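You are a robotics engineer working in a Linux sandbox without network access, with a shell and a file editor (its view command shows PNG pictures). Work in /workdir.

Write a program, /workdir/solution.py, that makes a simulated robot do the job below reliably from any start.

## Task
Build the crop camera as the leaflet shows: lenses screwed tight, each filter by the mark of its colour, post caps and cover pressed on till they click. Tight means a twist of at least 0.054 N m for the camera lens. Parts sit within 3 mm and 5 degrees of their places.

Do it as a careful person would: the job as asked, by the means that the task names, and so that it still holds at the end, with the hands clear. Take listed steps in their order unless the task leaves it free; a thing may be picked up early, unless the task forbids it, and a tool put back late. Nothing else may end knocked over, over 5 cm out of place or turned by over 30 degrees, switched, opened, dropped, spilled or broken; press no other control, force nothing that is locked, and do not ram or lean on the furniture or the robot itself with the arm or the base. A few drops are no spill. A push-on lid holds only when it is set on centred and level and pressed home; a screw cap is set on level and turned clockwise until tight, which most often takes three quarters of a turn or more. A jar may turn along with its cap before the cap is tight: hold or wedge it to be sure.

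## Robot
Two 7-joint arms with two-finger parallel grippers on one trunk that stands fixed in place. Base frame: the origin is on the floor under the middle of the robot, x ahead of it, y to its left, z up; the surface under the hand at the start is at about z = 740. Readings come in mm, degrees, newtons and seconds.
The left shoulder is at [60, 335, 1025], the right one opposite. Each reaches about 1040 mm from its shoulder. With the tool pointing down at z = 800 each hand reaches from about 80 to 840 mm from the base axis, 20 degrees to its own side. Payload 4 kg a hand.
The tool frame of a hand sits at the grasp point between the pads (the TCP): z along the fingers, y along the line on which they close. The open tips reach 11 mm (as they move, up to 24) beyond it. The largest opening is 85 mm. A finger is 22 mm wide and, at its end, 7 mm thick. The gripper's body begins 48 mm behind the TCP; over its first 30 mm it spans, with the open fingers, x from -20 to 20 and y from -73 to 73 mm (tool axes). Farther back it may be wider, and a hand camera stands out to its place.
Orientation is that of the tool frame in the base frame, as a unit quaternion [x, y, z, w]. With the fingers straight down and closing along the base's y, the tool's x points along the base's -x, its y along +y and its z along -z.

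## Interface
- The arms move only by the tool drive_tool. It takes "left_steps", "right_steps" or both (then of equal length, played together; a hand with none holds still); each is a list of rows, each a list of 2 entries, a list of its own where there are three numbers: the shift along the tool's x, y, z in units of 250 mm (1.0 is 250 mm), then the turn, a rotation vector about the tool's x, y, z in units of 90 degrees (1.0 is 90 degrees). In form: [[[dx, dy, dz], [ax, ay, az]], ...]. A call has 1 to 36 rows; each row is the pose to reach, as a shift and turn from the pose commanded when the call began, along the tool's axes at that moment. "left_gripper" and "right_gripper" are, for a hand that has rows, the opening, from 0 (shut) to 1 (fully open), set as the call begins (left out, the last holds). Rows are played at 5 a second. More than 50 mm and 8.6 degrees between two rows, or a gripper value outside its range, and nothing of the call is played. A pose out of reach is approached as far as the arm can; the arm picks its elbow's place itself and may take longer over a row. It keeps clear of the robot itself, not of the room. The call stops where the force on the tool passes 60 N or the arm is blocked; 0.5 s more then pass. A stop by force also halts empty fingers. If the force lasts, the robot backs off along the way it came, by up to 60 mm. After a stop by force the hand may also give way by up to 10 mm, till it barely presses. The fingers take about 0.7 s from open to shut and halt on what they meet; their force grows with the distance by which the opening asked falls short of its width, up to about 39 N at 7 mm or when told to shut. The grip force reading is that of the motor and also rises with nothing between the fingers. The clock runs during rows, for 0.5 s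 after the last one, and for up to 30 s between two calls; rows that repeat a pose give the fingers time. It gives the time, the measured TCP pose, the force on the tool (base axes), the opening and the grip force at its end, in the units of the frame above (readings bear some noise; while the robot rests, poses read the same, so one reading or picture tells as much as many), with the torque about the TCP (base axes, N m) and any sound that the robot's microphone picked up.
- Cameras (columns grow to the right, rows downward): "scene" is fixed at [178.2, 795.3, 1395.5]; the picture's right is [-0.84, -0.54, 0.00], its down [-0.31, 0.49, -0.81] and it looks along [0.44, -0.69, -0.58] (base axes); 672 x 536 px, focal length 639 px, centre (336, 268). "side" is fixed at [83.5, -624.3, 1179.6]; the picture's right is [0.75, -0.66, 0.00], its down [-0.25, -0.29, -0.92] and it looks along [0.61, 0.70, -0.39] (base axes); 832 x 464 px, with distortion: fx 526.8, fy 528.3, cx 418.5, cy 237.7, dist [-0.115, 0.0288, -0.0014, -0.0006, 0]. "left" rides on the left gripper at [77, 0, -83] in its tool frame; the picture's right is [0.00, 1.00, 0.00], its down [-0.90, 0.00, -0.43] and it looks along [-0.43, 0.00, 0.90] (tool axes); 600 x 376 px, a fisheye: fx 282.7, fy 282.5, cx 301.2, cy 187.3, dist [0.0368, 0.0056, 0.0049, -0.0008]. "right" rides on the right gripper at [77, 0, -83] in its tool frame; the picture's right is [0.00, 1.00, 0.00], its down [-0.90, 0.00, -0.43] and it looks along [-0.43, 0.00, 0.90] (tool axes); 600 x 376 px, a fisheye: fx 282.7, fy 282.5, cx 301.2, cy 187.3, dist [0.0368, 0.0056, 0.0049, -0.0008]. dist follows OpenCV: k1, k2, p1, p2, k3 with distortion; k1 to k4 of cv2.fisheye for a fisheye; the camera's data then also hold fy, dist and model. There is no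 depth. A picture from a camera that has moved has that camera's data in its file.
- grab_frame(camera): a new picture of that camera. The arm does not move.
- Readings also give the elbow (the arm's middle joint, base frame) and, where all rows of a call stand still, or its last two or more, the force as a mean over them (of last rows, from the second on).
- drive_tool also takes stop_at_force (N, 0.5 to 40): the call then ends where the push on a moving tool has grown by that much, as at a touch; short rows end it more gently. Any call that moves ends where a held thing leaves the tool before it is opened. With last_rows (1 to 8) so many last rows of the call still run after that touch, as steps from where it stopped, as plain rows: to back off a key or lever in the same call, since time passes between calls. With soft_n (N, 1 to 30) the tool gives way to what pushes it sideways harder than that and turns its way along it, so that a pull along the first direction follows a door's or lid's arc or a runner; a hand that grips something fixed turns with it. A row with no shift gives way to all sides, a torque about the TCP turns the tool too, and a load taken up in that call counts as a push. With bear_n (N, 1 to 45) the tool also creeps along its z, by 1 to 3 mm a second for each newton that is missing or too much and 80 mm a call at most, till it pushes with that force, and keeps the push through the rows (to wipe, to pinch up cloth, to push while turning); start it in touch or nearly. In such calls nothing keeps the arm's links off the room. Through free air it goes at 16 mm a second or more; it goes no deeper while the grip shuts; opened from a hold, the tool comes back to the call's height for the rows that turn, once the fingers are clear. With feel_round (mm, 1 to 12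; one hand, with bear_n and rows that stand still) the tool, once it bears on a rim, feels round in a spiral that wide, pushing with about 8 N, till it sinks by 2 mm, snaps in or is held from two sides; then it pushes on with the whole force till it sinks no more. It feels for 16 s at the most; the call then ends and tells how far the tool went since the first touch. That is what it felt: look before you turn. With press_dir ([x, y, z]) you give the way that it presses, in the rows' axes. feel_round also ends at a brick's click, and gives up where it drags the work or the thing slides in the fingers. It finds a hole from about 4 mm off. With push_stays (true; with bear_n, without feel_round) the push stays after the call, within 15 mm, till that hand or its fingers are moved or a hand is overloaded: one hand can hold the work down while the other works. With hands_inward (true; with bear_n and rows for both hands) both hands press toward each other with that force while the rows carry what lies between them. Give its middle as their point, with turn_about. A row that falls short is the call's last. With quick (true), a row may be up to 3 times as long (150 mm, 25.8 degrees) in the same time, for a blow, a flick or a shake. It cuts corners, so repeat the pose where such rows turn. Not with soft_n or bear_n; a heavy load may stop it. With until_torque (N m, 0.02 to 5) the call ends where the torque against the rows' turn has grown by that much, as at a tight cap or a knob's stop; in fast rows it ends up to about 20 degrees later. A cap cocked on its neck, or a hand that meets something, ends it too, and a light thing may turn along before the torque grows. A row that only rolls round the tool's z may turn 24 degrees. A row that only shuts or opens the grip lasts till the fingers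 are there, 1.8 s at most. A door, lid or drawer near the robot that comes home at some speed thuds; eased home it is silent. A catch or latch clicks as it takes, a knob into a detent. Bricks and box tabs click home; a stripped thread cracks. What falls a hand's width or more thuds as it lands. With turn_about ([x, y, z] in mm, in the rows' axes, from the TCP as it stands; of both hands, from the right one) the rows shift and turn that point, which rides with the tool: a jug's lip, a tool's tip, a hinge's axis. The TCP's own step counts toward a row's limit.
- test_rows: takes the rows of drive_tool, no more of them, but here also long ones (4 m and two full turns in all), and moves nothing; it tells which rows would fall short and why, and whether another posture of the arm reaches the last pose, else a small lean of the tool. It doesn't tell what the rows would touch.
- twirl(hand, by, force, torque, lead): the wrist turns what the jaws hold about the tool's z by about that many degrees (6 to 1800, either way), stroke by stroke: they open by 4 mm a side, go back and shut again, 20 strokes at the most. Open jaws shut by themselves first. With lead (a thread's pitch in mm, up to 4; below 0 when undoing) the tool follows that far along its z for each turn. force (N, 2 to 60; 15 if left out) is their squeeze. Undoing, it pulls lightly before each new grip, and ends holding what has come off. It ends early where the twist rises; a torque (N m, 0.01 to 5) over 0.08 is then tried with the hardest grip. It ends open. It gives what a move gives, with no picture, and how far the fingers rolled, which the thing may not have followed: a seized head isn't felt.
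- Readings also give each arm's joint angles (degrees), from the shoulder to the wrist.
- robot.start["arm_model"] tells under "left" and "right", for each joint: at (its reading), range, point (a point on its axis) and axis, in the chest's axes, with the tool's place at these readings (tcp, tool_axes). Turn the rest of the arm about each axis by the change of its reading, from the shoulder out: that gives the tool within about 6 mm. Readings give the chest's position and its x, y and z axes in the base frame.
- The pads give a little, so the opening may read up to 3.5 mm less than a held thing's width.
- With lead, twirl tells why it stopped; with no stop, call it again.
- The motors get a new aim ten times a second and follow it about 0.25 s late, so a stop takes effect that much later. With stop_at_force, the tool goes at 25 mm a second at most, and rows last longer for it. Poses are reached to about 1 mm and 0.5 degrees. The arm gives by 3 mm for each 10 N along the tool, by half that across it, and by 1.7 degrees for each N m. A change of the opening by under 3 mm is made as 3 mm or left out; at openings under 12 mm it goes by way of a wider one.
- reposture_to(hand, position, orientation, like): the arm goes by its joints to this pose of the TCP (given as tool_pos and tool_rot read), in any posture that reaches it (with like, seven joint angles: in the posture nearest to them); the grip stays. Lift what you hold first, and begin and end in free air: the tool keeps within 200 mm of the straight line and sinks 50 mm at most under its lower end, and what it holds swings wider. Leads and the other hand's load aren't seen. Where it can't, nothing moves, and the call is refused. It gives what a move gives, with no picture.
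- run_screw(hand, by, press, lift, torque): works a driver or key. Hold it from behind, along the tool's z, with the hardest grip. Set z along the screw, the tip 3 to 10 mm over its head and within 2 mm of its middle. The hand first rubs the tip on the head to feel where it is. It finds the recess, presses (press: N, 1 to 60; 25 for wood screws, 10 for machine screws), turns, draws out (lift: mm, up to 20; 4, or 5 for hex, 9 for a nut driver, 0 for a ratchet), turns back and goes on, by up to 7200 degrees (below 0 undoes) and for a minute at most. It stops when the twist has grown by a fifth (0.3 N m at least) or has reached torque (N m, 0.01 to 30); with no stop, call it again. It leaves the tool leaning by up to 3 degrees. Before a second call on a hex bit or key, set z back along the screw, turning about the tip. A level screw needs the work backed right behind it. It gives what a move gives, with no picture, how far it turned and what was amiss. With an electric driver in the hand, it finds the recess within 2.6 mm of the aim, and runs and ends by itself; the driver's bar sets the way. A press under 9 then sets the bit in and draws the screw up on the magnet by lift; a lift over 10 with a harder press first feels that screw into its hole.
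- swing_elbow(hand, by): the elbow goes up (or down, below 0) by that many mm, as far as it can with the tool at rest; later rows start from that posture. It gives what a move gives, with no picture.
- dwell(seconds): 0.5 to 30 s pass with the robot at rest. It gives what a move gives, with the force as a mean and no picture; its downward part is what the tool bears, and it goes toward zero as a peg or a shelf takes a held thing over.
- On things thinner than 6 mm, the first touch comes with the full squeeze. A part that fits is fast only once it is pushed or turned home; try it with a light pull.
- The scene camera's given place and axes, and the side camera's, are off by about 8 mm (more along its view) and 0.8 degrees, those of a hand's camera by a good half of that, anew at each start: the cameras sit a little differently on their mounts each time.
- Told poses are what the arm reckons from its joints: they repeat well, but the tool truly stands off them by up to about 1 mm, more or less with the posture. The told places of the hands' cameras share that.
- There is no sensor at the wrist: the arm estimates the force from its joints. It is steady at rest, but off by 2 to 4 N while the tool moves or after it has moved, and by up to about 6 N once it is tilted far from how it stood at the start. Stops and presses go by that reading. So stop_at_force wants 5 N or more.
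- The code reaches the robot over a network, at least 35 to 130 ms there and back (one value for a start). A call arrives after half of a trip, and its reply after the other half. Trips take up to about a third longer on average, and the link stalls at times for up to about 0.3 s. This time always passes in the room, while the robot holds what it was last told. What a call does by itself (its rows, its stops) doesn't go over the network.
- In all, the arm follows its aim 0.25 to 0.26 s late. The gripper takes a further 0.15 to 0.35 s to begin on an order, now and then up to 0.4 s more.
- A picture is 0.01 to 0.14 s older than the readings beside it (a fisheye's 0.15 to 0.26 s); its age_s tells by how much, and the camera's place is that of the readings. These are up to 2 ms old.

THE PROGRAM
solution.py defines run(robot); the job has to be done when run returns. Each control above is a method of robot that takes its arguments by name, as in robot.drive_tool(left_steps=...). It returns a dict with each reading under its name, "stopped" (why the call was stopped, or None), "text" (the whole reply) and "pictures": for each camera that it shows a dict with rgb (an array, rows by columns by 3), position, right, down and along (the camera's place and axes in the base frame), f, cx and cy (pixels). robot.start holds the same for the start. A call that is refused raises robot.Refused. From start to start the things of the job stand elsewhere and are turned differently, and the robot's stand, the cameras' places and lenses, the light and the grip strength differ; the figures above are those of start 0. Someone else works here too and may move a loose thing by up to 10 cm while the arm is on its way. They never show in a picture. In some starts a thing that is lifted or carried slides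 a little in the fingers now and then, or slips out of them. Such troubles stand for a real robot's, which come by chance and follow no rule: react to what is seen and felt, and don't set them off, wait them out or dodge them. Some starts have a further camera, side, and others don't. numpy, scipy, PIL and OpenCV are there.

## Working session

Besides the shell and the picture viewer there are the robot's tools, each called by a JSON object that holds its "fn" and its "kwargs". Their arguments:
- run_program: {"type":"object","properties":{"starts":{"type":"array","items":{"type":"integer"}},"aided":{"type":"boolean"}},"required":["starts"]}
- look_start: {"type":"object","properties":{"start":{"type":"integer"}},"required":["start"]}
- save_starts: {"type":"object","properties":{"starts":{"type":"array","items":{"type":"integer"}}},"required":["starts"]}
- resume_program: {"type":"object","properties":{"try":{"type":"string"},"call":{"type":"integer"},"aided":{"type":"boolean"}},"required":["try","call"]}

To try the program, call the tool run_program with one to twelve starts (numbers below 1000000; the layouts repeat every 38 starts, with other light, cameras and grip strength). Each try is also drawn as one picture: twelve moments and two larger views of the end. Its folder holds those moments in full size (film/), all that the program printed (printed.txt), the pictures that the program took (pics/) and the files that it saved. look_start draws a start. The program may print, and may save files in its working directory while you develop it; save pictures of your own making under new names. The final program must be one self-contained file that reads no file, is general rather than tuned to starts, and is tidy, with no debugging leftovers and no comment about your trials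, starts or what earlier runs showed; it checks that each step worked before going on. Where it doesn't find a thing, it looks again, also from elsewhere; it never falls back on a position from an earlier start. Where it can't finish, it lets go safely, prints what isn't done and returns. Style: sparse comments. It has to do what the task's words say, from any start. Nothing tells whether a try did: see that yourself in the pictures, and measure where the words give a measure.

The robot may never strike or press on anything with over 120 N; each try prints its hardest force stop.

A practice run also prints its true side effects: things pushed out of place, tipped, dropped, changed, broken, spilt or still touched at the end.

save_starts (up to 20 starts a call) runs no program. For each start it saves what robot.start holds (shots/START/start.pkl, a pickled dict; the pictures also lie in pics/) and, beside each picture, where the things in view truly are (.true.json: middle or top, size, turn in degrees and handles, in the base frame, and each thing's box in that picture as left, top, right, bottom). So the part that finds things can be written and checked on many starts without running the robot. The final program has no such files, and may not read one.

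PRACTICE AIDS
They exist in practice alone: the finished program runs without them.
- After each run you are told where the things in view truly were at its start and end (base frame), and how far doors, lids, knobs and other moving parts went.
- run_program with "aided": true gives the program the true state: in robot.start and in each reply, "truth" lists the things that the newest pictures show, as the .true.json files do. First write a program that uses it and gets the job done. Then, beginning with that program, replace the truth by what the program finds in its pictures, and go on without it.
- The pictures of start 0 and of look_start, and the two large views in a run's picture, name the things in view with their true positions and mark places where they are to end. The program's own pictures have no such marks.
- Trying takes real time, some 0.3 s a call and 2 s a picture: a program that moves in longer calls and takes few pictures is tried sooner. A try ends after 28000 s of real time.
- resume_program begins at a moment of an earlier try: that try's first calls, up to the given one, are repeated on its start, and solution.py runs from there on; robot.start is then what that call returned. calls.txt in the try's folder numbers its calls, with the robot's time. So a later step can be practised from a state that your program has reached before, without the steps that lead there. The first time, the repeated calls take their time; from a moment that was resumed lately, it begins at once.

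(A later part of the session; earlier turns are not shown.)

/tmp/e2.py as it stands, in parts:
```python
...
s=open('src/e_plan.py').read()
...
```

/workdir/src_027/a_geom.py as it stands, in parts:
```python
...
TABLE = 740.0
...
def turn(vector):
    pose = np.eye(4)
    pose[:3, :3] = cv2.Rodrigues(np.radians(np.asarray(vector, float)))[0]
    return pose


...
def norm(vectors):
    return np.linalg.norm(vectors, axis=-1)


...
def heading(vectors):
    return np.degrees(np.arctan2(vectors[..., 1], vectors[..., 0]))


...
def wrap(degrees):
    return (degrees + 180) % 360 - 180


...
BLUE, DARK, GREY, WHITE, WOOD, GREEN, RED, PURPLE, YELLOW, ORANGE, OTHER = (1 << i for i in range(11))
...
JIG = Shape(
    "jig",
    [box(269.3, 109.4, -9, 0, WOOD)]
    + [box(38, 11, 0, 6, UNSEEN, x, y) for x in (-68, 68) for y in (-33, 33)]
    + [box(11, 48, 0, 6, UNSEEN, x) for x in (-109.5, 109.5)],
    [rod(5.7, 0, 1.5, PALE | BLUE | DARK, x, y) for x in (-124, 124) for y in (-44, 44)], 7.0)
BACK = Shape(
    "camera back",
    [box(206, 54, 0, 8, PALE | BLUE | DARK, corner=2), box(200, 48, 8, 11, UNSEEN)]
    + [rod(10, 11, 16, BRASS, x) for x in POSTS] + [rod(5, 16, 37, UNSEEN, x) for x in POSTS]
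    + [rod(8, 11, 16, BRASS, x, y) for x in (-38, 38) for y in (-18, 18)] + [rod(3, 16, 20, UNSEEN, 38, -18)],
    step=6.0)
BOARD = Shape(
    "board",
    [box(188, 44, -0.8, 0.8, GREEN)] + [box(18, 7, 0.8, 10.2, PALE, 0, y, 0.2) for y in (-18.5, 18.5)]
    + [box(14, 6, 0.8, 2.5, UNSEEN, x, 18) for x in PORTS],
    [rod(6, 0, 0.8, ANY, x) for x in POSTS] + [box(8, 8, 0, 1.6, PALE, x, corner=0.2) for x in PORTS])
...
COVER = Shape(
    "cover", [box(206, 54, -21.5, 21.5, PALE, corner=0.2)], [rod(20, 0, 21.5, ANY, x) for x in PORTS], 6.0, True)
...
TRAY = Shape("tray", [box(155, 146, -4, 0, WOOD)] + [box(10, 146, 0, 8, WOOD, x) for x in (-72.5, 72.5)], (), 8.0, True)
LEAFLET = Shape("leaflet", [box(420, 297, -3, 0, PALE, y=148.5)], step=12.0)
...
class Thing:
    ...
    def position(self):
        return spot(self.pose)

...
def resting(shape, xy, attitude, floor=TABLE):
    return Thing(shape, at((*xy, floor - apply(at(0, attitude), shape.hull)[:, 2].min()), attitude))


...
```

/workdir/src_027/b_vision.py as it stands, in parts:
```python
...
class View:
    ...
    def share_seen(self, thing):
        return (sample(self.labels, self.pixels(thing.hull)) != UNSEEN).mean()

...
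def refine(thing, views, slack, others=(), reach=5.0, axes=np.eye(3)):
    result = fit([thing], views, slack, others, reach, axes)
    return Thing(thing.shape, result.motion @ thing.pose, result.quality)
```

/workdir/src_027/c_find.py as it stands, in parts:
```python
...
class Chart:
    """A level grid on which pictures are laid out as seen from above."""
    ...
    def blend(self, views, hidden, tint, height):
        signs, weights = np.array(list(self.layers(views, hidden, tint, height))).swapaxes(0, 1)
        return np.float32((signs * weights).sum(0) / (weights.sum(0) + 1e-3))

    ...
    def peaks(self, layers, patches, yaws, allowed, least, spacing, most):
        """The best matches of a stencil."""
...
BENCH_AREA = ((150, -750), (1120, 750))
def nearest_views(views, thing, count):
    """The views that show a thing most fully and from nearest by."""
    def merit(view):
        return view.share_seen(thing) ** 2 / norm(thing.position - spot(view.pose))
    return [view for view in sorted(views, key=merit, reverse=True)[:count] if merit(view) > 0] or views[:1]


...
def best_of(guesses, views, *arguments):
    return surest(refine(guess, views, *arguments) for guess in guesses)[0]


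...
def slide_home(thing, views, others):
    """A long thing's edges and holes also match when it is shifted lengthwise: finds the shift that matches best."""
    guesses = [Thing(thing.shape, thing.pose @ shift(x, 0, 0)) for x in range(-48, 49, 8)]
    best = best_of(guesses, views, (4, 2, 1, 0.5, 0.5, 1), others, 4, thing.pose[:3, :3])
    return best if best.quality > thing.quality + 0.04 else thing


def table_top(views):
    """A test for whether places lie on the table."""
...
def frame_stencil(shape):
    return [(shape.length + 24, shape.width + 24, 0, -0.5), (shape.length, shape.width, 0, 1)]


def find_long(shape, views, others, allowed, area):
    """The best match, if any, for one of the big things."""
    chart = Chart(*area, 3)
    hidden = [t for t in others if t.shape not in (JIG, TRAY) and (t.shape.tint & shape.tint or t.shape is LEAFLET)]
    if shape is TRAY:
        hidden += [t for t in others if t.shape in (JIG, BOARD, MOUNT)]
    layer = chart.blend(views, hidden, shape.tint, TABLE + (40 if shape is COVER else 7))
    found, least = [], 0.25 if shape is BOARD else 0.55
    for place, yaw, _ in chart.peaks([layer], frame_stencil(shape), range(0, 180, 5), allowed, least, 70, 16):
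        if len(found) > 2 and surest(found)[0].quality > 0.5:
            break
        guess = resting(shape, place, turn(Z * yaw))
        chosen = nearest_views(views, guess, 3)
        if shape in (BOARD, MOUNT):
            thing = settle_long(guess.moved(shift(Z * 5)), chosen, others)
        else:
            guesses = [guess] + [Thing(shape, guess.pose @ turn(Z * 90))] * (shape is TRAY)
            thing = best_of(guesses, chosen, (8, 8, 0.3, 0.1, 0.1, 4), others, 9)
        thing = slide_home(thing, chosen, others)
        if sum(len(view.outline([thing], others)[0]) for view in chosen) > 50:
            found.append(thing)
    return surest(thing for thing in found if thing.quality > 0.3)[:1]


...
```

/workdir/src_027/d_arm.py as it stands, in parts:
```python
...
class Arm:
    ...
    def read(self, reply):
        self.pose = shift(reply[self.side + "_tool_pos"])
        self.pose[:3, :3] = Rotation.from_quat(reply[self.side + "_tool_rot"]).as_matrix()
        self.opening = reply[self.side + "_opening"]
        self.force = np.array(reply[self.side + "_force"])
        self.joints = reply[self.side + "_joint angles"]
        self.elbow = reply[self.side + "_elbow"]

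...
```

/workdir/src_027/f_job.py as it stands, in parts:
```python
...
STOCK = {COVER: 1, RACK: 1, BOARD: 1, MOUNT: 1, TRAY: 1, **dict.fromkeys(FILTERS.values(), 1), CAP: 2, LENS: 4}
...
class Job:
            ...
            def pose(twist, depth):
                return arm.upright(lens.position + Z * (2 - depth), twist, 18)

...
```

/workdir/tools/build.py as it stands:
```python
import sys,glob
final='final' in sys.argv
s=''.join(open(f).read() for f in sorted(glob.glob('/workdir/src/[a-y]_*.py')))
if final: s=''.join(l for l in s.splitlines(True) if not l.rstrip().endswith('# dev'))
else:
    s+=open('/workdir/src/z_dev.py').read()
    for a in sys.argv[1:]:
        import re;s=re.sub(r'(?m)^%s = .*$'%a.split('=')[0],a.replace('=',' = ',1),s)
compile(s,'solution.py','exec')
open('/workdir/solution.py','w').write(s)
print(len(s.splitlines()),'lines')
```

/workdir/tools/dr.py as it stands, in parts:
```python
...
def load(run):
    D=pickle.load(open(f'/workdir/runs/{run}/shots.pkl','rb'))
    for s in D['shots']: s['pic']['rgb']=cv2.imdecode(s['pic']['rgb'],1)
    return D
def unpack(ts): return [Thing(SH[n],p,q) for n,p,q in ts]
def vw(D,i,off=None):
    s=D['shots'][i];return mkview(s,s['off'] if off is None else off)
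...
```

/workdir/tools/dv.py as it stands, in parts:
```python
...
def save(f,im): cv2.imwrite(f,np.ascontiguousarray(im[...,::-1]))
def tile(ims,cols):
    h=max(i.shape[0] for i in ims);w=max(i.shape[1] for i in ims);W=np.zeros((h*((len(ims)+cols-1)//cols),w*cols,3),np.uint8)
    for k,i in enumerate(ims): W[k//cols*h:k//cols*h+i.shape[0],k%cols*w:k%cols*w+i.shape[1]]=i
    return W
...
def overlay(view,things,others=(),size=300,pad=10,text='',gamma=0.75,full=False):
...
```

View /workdir/runs/029_start2047/film.png

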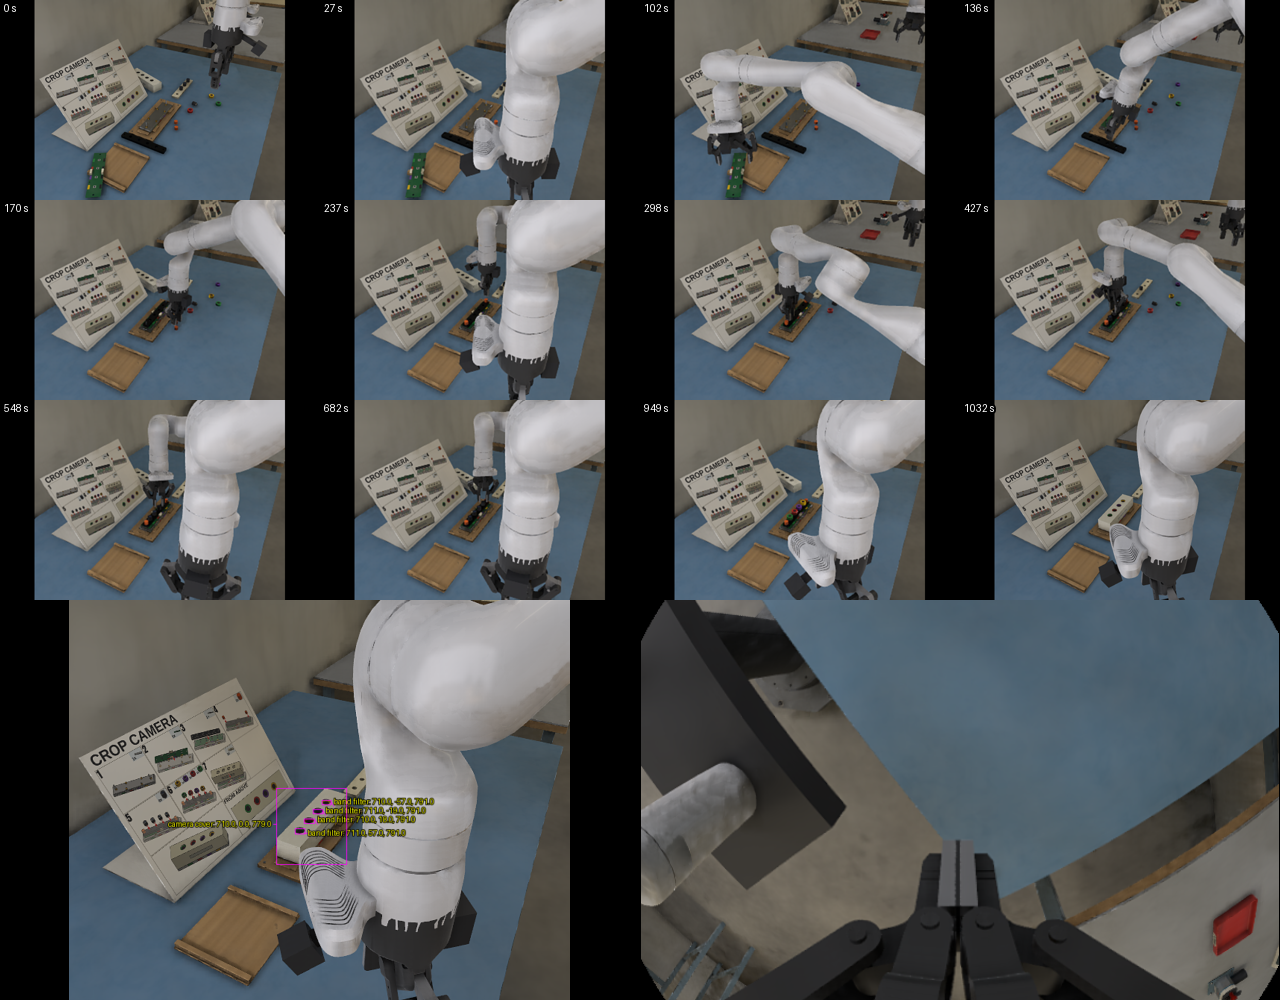

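```bash
cd /workdir && export OMP_NUM_THREADS=1 OPENBLAS_NUM_THREADS=1; cat > /tmp/t1.py <<'EOF'
exec(open('/workdir/tools/dr.py').read().split("if __name__")[0])
D=load('029_start2047')
offs={s['hand']:s['off'] for s in D['shots']}
raw=[vw(D,i,np.eye(4)) for i in range(6)]
on=table_top(raw)
print('on table',on(np.array([[911,-234.],[930,-234],[950,-234],[980,-234],[900,-234],[880,-234]])))
st=[d for d in D['draws'] if d['tag']=='stock']
ims=[]
for name,ids,k in (('first',range(12),0),('s1',range(89,95),1),('s2',range(97,103),3),('s3',range(105,111),5)):
    views=[vw(D,i,offs[D['shots'][i]['hand']]) for i in ids]
    others=[t for t in unpack(st[k]['things']+st[k]['others']) if t.shape is not COVER and (k or t.shape in (JIG,BACK,LEAFLET))]
    chart=Chart(*BENCH_AREA,3)
    hidden=[t for t in others if t.shape not in (JIG, TRAY) and (t.shape.tint & COVER.tint or t.shape is LEAFLET)]
    layer=chart.blend(views,hidden,COVER.tint,TABLE+40)
    ims.append(cv2.resize(np.dstack([np.uint8(layer*127+128)]*3)[::-1,::-1],None,fx=1.2,fy=1.2))
    print(name,[(p.place.tolist(),p.yaw,round(p.score,2)) for p in chart.peaks([layer],frame_stencil(COVER),range(0,180,5),on,0.3,70,5)])
    print('   ',[(t.position.round(),round(t.quality,2)) for t in find_long(COVER,views,others,on,BENCH_AREA)])
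save('/workdir/v/a.png',tile(ims,2))
EOF
python3 /tmp/t1.py
```

```text
on table [ True  True  True  True  True  True]
first [([300, -300], np.float64(90.0), np.float64(0.94)), ([720, -663], np.float64(0.0), np.float64(0.94)), ([300, -405], np.float64(90.0), np.float64(0.92)), ([585, -663], np.float64(0.0), np.float64(0.86)), ([732, 672], np.float64(0.0), np.float64(0.85))]
    []
s1 [([300, -300], np.float64(90.0), np.float64(0.95)), ([300, -408], np.float64(90.0), np.float64(0.92)), ([726, -663], np.float64(0.0), np.float64(0.91)), ([735, 669], np.float64(0.0), np.float64(0.85)), ([591, -663], np.float64(0.0), np.float64(0.83))]
    []
s2 [([519, 654], np.float64(0.0), np.float64(0.86)), ([297, -270], np.float64(80.0), np.float64(0.75)), ([879, -240], np.float64(150.0), np.float64(0.7)), ([297, -342], np.float64(80.0), np.float64(0.64)), ([300, 6], np.float64(90.0), np.float64(0.6))]
    []
s3 [([309, 237], np.float64(90.0), np.float64(0.84)), ([300, -240], np.float64(90.0), np.float64(0.83)), ([876, -228], np.float64(155.0), np.float64(0.76)), ([312, -309], np.float64(90.0), np.float64(0.61)), ([870, -156], np.float64(45.0), np.float64(0.5))]
    [(array([ 910., -232.,  763.]), np.float64(0.54))]
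```

View /workdir/v/a.png

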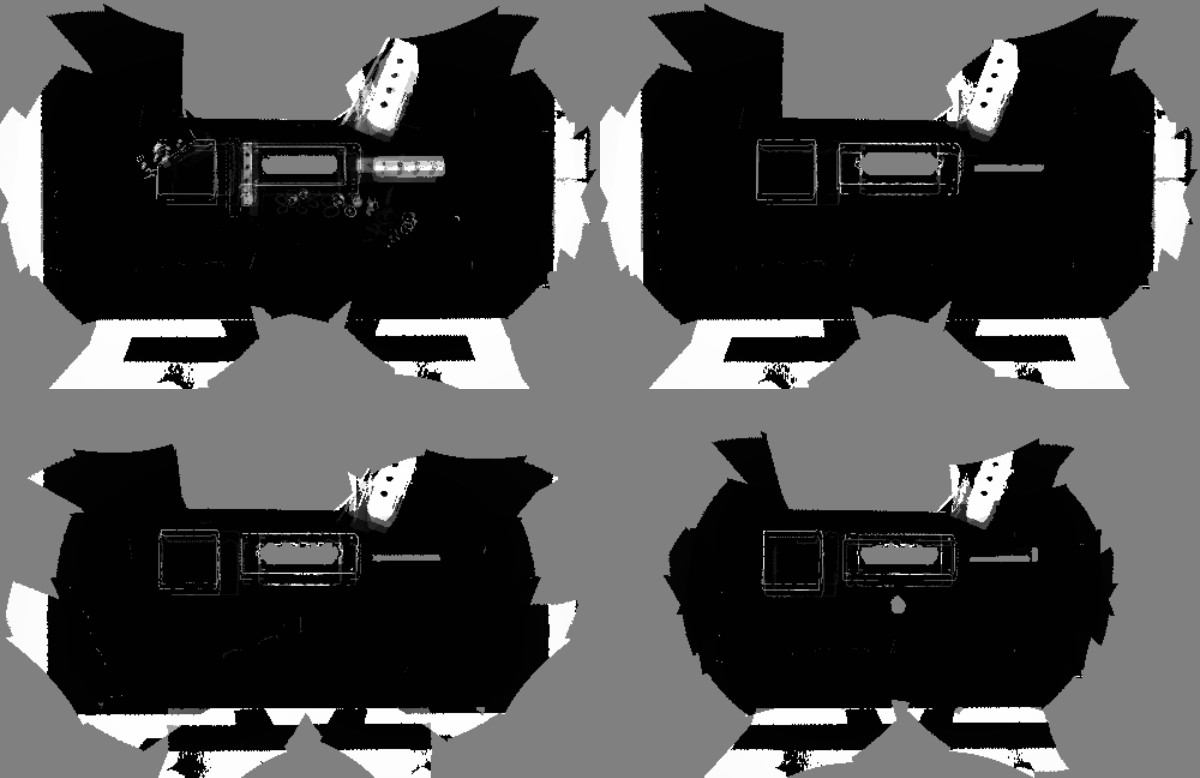

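```bash
cd /workdir && export OMP_NUM_THREADS=1 OPENBLAS_NUM_THREADS=1; cat > /tmp/t2.py <<'EOF'
exec(open('/workdir/tools/dr.py').read().split("if __name__")[0])
D=load('029_start2047')
offs={s['hand']:s['off'] for s in D['shots']}
raw=[vw(D,i,np.eye(4)) for i in range(6)]
on=table_top(raw)
chart=Chart(*BENCH_AREA,3)
b=chart.blend(raw,(),BLUE,TABLE)
im=np.dstack([np.uint8(b*127+128)]*3);im[...,0]=np.where(on(chart.grid),255,0)
print([t for s in D['shots'][:12] for t in s['truth'] if 'leaf' in t['name']][:1])
st=[d for d in D['draws'] if d['tag']=='stock'][0];ts=unpack(st['things']+st['others'])
lf=[t for t in ts if t.shape is LEAFLET]
ims=[cv2.resize(im[::-1,::-1],(600,376))]+[overlay(vw(D,i,offs[D['shots'][i]['hand']]),lf,size=(600,376),full=True,text=str(i)) for i in (1,2,5)]
save('/workdir/v/a.png',tile(ims,2))
EOF
python3 /tmp/t2.py
```

```text
[{'name': 'camera leaflet', 'centre': [934.0, 75.0, 873.0], 'size': [420.0, 193.0, 265.0], 'yaw': -91.0, 'tilt': 0, 'foot_top_z': [740.0, 1005.0]}]
```

View /workdir/v/a.png

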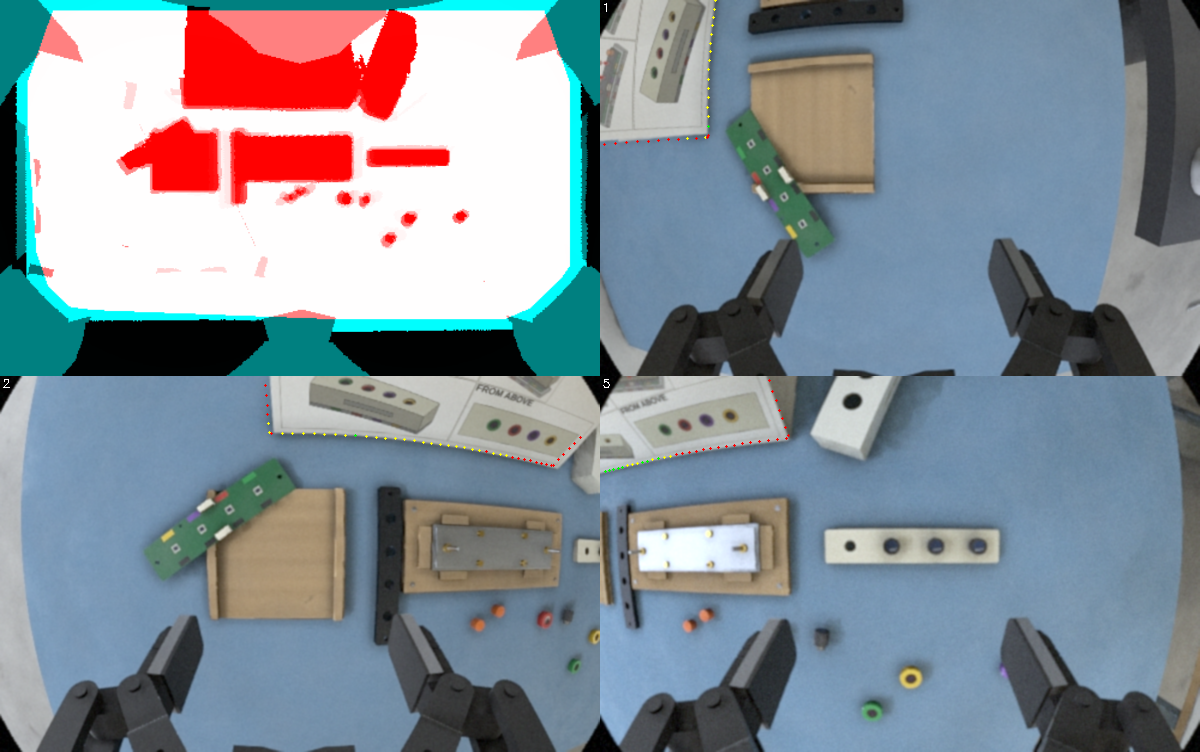

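```bash
cd /workdir && export OMP_NUM_THREADS=1 OPENBLAS_NUM_THREADS=1; cat > /tmp/t3.py <<'EOF'
exec(open('/workdir/tools/dr.py').read().split("if __name__")[0])
D=load('029_start2047')
offs={s['hand']:s['off'] for s in D['shots']}
raw=[vw(D,i,np.eye(4)) for i in range(6)]
on=table_top(raw)
st=[d for d in D['draws'] if d['tag']=='stock']
for name,ids,k in (('first',range(12),0),('s1',range(89,95),1),('s2',range(97,103),3),('s3',range(105,111),5)):
    views=[vw(D,i,offs[D['shots'][i]['hand']]) for i in ids]
    others=[t for t in unpack(st[k]['things']+st[k]['others']) if t.shape is not COVER and (k or t.shape in (JIG,BACK,LEAFLET))]
    chart=Chart(*BENCH_AREA,3);shape=COVER
    hidden=[t for t in others if t.shape not in (JIG, TRAY) and (t.shape.tint & COVER.tint or t.shape is LEAFLET)]
    layer=chart.blend(views,hidden,COVER.tint,TABLE+40)
    for n,(place,yaw,sc) in enumerate(chart.peaks([layer],frame_stencil(COVER),range(0,180,5),on,0.55,70,16)):
        if norm(place-(911,-234))<120:
            guess=resting(shape,place,turn(Z*yaw));chosen=nearest_views(views,guess,3)
            t=best_of([guess],chosen,(8,8,.3,.1,.1,4),others,9);t2=slide_home(t,chosen,others)
            tr=resting(shape,(911,-234),turn(Z*159));t3=refine(tr,chosen,(8,8,.3,.1,.1,4),others,5)
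            f=lambda t:'%s y%.0f q%.2f'%(t.position.round(),heading(t.pose[:,0]),t.quality)
            print(name,n,place,yaw,round(sc,2),'|',f(t),'|',f(t2),'| true',f(t3),[views.index(v) for v in chosen],[round(v.share_seen(tr),2) for v in chosen])
EOF
python3 /tmp/t3.py; cat tools/blong.py
```

```text
first 7 [ 885 -246] 155.0 0.72 | [ 887. -245.  761.] y159 q0.13 | [ 904. -250.  762.] y159 q0.23 | true [ 911. -232.  762.] y159 q0.70 [4, 11, 5] [np.float64(1.0), np.float64(0.95), np.float64(0.46)]
first 13 [ 870 -171] 35.0 0.56 | [ 868. -175.  762.] y35 q0.09 | [ 868. -175.  762.] y35 q0.09 | true [ 911. -234.  762.] y159 q0.69 [11, 4, 8] [np.float64(0.95), np.float64(1.0), np.float64(0.19)]
s1 6 [ 885 -246] 155.0 0.78 | [ 885. -243.  762.] y158 q0.11 | [ 904. -251.  762.] y159 q0.23 | true [ 911. -232.  762.] y159 q0.60 [1, 2, 0] [np.float64(0.99), np.float64(0.45), np.float64(0.24)]
s1 13 [ 867 -174] 35.0 0.59 | [ 862. -177.  761.] y38 q0.11 | [ 862. -177.  761.] y38 q0.11 | true [ 911. -232.  762.] y159 q0.59 [1, 2, 5] [np.float64(0.99), np.float64(0.45), np.float64(0.27)]
s1 14 [ 954 -264] 175.0 0.56 | [ 957. -264.  762.] y173 q0.10 | [ 957. -264.  762.] y173 q0.10 | true [ 911. -232.  762.] y159 q0.60 [1, 2, 0] [np.float64(0.99), np.float64(0.45), np.float64(0.24)]
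s2 2 [ 879 -240] 150.0 0.7 | [ 886. -243.  762.] y146 q0.11 | [ 897. -251.  762.] y145 q0.20 | true [ 911. -232.  762.] y159 q0.55 [4, 5, 0] [np.float64(0.79), np.float64(0.35), np.float64(0.49)]
s3 2 [ 876 -228] 155.0 0.76 | [ 877. -219.  762.] y159 q0.27 | [ 910. -232.  763.] y159 q0.54 | true [ 911. -232.  762.] y159 q0.53 [1, 5, 2] [np.float64(0.81), np.float64(0.38), np.float64(0.25)]
exec(open('/workdir/tools/dr.py').read().split("if __name__")[0])
from multiprocessing import Pool
def one(run):
    D=pickle.load(open(f'/workdir/runs/{run}/shots.pkl','rb'))
    if len(D['shots'])<12: return ''
    for s in D['shots'][:12]: s['pic']['rgb']=cv2.imdecode(s['pic']['rgb'],1)
    offs={s['hand']:s['off'] for s in D['shots']}
    views=[vw(D,i,offs[D['shots'][i]['hand']]) for i in range(12)]
    st=[d for d in D['draws'] if d['tag']=='stock'][0]
    allt=unpack(st['things']+st['others'])
    T={t['name']:np.array(t['centre']) for s in D['shots'][:12] for t in s['truth']}
    on=table_top([vw(D,i) for i in range(6)]);out=[]
    things=[t for t in allt if t.shape not in STOCK];t0=time.process_time()
    for shape,key in((COVER,'camera cover'),(RACK,None),(BOARD,'four-sensor board'),(MOUNT,'lens mount'),(TRAY,None)):
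        f=find_long(shape,views,things,on,BENCH_AREA);things+=f
        old=[t for t in allt if t.shape is shape]
        ref=T.get(key,old[0].position if old else None)
        if not f: out.append(shape.name+' MISSING'+(' (was found)' if old else ''))
        elif ref is None or norm(f[0].position[:2]-ref[:2])>4 or not old or f[0].quality<0.45: out.append('%s %s q%.2f ref %s%s'%(shape.name,f[0].position.round(),f[0].quality,ref if ref is None else ref.round(),'' if old else ' NEW'))
    return run+' %.0fs '%(time.process_time()-t0)+'; '.join(out) if out else ''
runs=[f.split('/')[3] for f in sorted(glob.glob('/workdir/runs/02[0-9]_*/shots.pkl'))]
with Pool(2) as p:
    for r in p.imap(one,runs):
        if r: print(r,flush=True)
print(len(runs))
```

```bash
cd /workdir && export OMP_NUM_THREADS=1 OPENBLAS_NUM_THREADS=1; cat > tools/bcover.py <<'EOF'
exec(open('/workdir/tools/dr.py').read().split("if __name__")[0])
from multiprocessing import Pool
def one(run):
    D=pickle.load(open(f'/workdir/runs/{run}/shots.pkl','rb'))
    if len(D['shots'])<12: return None
    for s in D['shots'][:12]: s['pic']['rgb']=cv2.imdecode(s['pic']['rgb'],1)
    offs={s['hand']:s['off'] for s in D['shots']}
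    views=[vw(D,i,offs[D['shots'][i]['hand']]) for i in range(12)]
    st=[d for d in D['draws'] if d['tag']=='stock'][0]
    allt=unpack(st['things']+st['others'])
    T={t['name']:t for s in D['shots'][:12] for t in s['truth']}
    if 'camera cover' not in T: return None
    c=np.array(T['camera cover']['centre'][:2]);y0=T['camera cover']['yaw']
    on=table_top([vw(D,i) for i in range(6)]);out=[]
    others=[t for t in allt if t.shape not in STOCK]
    chart=Chart(*BENCH_AREA,3)
    hidden=[t for t in others if t.shape not in (JIG, TRAY) and (t.shape.tint & COVER.tint or t.shape is LEAFLET)]
    for vs in (views,views[:6]):
        L={h:chart.blend(vs,hidden,COVER.tint,TABLE+h) for h in (7,40)}
        for layer in (L[40],np.minimum(L[7],L[40])):
            P=chart.peaks([layer],frame_stencil(COVER),range(0,180,5),on,0.3,70,16)
            n=int(np.argmin([norm(p.place-c) for p in P]));p=P[n]
            e=(p.place-c)@turn(Z*y0)[:2,:2]
            out.append((n,p.score,abs(e[0]),abs(e[1]),abs(wrap(2*(p.yaw-y0)))/2))
    return run,out
runs=[f.split('/')[3] for f in sorted(glob.glob('/workdir/runs/02[0-79]_*/shots.pkl'))]
with Pool(2) as p: R=[r for r in p.imap(one,runs) if r]
A=np.array([r[1] for r in R]);np.set_printoptions(precision=2,suppress=True)
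print(len(A),'rank score along across yaw')
for k,name in enumerate(('12 old','12 new','6 old','6 new')):
    print(name,'mean',A[:,k].mean(0),'max',A[:,k].max(0),'min score',A[:,k,1].min().round(2),'worst',R[A[:,k,3].argmax()][0],R[A[:,k,1].argmin()][0])
EOF
timeout 570 python3 tools/bcover.py
```

```text
86 rank score along across yaw
12 old mean [1.28 0.88 3.03 2.85 1.6 ] max [ 7.    1.01 19.97 20.52  4.  ] min score 0.7 worst 029_start2047 025_start2009
12 new mean [0.02 0.9  1.56 1.68 1.62] max [1.   1.01 9.44 7.39 6.  ] min score 0.66 worst 029_start2047 020_start5
6 old mean [0.95 0.9  3.32 2.97 1.63] max [ 6.    1.03 32.29 20.52  4.  ] min score 0.71 worst 029_start2047 021_start23
6 new mean [0.   0.89 1.74 1.84 1.63] max [ 0.    1.02  8.22 10.19  6.  ] min score 0.64 worst 029_start2047 020_start5
```

```bash
cd /workdir && export OMP_NUM_THREADS=1 OPENBLAS_NUM_THREADS=1; python3 - <<'EOF'
p='src/c_find.py';s=open(p).read()
old='''    layer = chart.blend(views, hidden, shape.tint, TABLE + (40 if shape is COVER else 7))
    found, least = [], 0.25 if shape is BOARD else 0.55
'''
new='''    # The footprint of a tall thing is where its colour shows at the height of both its foot and its top.
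    heights = (7, 40) if shape is COVER else (7,)
    layer = np.min([chart.blend(views, hidden, shape.tint, TABLE + height) for height in heights], 0)
    found, least = [], {BOARD: 0.25, COVER: 0.4}.get(shape, 0.55)
'''
assert s.count(old)==1
open(p,'w').write(s.replace(old,new))
EOF
python3 tools/build.py; head -12 tools/dv.py | cut -c1-160; sed -i 's#runs/02\[0-9\]_\*#runs/02[0-79]_*#' tools/blong.py; python3 tools/blong.py > v/blong_new.txt 2>&1; cat v/blong_new.txt
```

```text
2054 lines
import sys,pickle,glob,time,json
import numpy as np,cv2
np.set_printoptions(precision=2,suppress=True,linewidth=200)
import os
for _f in sorted(glob.glob('/workdir/src/[a-y]_*.py')): exec(compile(open(_f).read(),_f,'exec'))
def save(f,im): cv2.imwrite(f,np.ascontiguousarray(im[...,::-1]))
def tile(ims,cols):
    h=max(i.shape[0] for i in ims);w=max(i.shape[1] for i in ims);W=np.zeros((h*((len(ims)+cols-1)//cols),w*cols,3),np.uint8)
    for k,i in enumerate(ims): W[k//cols*h:k//cols*h+i.shape[0],k%cols*w:k%cols*w+i.shape[1]]=i
    return W
COL={0:(0,0,0),BLUE:(60,110,200),DARK:(45,45,45),GREY:(125,125,125),WHITE:(255,255,255),WOOD:(160,120,70),GREEN:(0,200,0),RED:(255,0,0),PURPLE:(170,0,255),YELLO
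def labim(l):
020_start1 8s cover [ 788. -211.  762.] q0.75 ref [ 788. -213.  762.] NEW
020_start10 8s board [565. 193. 748.] q0.59 ref [565. 189. 754.]
020_start14 9s cover [ 838. -319.  762.] q0.71 ref [ 836. -324.  762.] NEW
020_start33 9s cover [ 911. -234.  761.] q0.78 ref [ 911. -234.  762.] NEW
020_start8 8s board [437.  42. 741.] q0.49 ref [438.  42. 745.] NEW
021_start23 8s rack [ 610. -175.  749.] q0.38 ref [ 610. -175.  749.]
021_start25 8s lens mount [731. 371. 745.] q0.39 ref [730. 369. 752.]
021_start27 8s rack [ 609. -226.  750.] q0.42 ref [ 609. -226.  750.]
021_start28 9s cover [ 774. -241.  761.] q0.70 ref [ 773. -241.  762.] NEW
021_start30 10s cover [ 818. -194.  762.] q0.89 ref [ 817. -195.  762.] NEW
021_start35 9s rack [ 710. -275.  750.] q0.41 ref [ 710. -275.  750.]
021_start36 9s rack [ 610. -174.  750.] q0.45 ref [ 610. -174.  750.]
022_start52 8s board [503. 178. 740.] q0.56 ref [503. 178. 745.] NEW
022_start70 13s cover [ 824. -109.  762.] q0.75 ref [ 824. -109.  762.] NEW; rack [ 710. -275.  750.] q0.41 ref [ 710. -275.  750.]
022_start71 9s cover [ 910. -234.  761.] q0.78 ref [ 911. -234.  762.] NEW; rack [ 709. -275.  750.] q0.41 ref [ 709. -275.  750.]
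022_start81 8s board [418. 247. 741.] q0.58 ref [418. 247. 745.] NEW
025_start2001 9s rack [ 660. -275.  750.] q0.40 ref [ 660. -275.  750.]
025_start2004 9s cover [ 773. -241.  762.] q0.88 ref [ 773. -241.  762.] NEW
025_start2006 9s cover [ 817. -196.  761.] q0.81 ref [ 817. -195.  762.] NEW
025_start2009 8s cover [ 911. -233.  762.] q0.79 ref [ 911. -234.  762.] NEW
025_start2011 8s rack [ 710. -275.  750.] q0.43 ref [ 710. -275.  750.]
026_start2020 9s rack [ 660. -176.  750.] q0.44 ref [ 660. -176.  750.]
026_start2022 8s board [438.  43. 741.] q0.60 ref [438.  42. 745.] NEW
029_start2041 9s rack [ 609. -226.  750.] q0.42 ref [ 609. -226.  750.]
029_start2047 8s cover [ 911. -232.  762.] q0.69 ref [ 911. -234.  762.] NEW; rack [ 710. -273.  750.] q0.36 ref [ 710. -273.  750.]
029_start2049 8s rack [ 709. -276.  750.] q0.40 ref [ 709. -276.  750.]
86
```

```bash
cd /workdir && python3 tools/build.py final && python3 tools/lint.py; cat tools/lint.py | head -30; echo ---; grep -n "note(\|# dev\|traceback\|pickle\|open(\|truth\|print(" solution.py; echo ---; grep -n "#" solution.py | grep -v -- "-----" ; awk 'length>120' solution.py | wc -l; rm -rf src_030; cp -r src src_030; cp solution.py solution_030.py.bak; md5sum solution.py
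```

```text
1877 lines
unused in attempt {'round_'}
unused in attempt {'round_'}
unused in attempt {'round_'}
import ast,re,collections
s=open('/workdir/solution.py').read();t=ast.parse(s)
names=collections.Counter(re.findall(r'[A-Za-z_]\w*',s))
for n in ast.walk(t):
    if isinstance(n,(ast.FunctionDef,ast.ClassDef)) and names[n.name]<2 and n.name not in('run',): print('unused def',n.name)
    if isinstance(n,ast.alias) and names[n.asname or n.name]<2: print('unused import',n.name)
for n in t.body:
    if isinstance(n,ast.Assign):
        for x in ast.walk(n):
            if isinstance(x,ast.Name) and isinstance(x.ctx,ast.Store) and names[x.id]<2: print('unused const',x.id)
for f in ast.walk(t):
    if isinstance(f,ast.FunctionDef):
        loads={x.id for x in ast.walk(f) if isinstance(x,ast.Name) and isinstance(x.ctx,ast.Load)}
        st={x.id for x in ast.walk(f) if isinstance(x,ast.Name) and isinstance(x.ctx,ast.Store)}|{a.arg for a in f.args.args}
        u=st-loads-{'_','self'}
        if u: print('unused in',f.name,u)
---
1871:        print(f"Stopped: {trouble}. Not done: {', '.join(todo)}.")
1877:        print(f"The hand could not be cleared: {trouble}.")
---
94:# The tint of an outline against something of its own colour: any edge will do there.
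251:# Height of each part's middle over the jig's plate, as set down and once it is home.
254:# How far above its seat a part first meets what it goes onto.
601:    # The footprint of a tall thing is where its colour shows at the height of both its foot and its top.
685:    # Caps and filters are hollow underneath; a lens has blue glass on top and a grey thread below.
1030:    # reach
1086:    # moving
1402:    # looking
1515:    # handling
1622:            # From right above, the cover hides the work.
1651:            # A lens that has found its thread would take the mount along if it were drawn back.
1703:    # the steps
0
76467d1a680a59130821de219e1b28a1  solution.py
```

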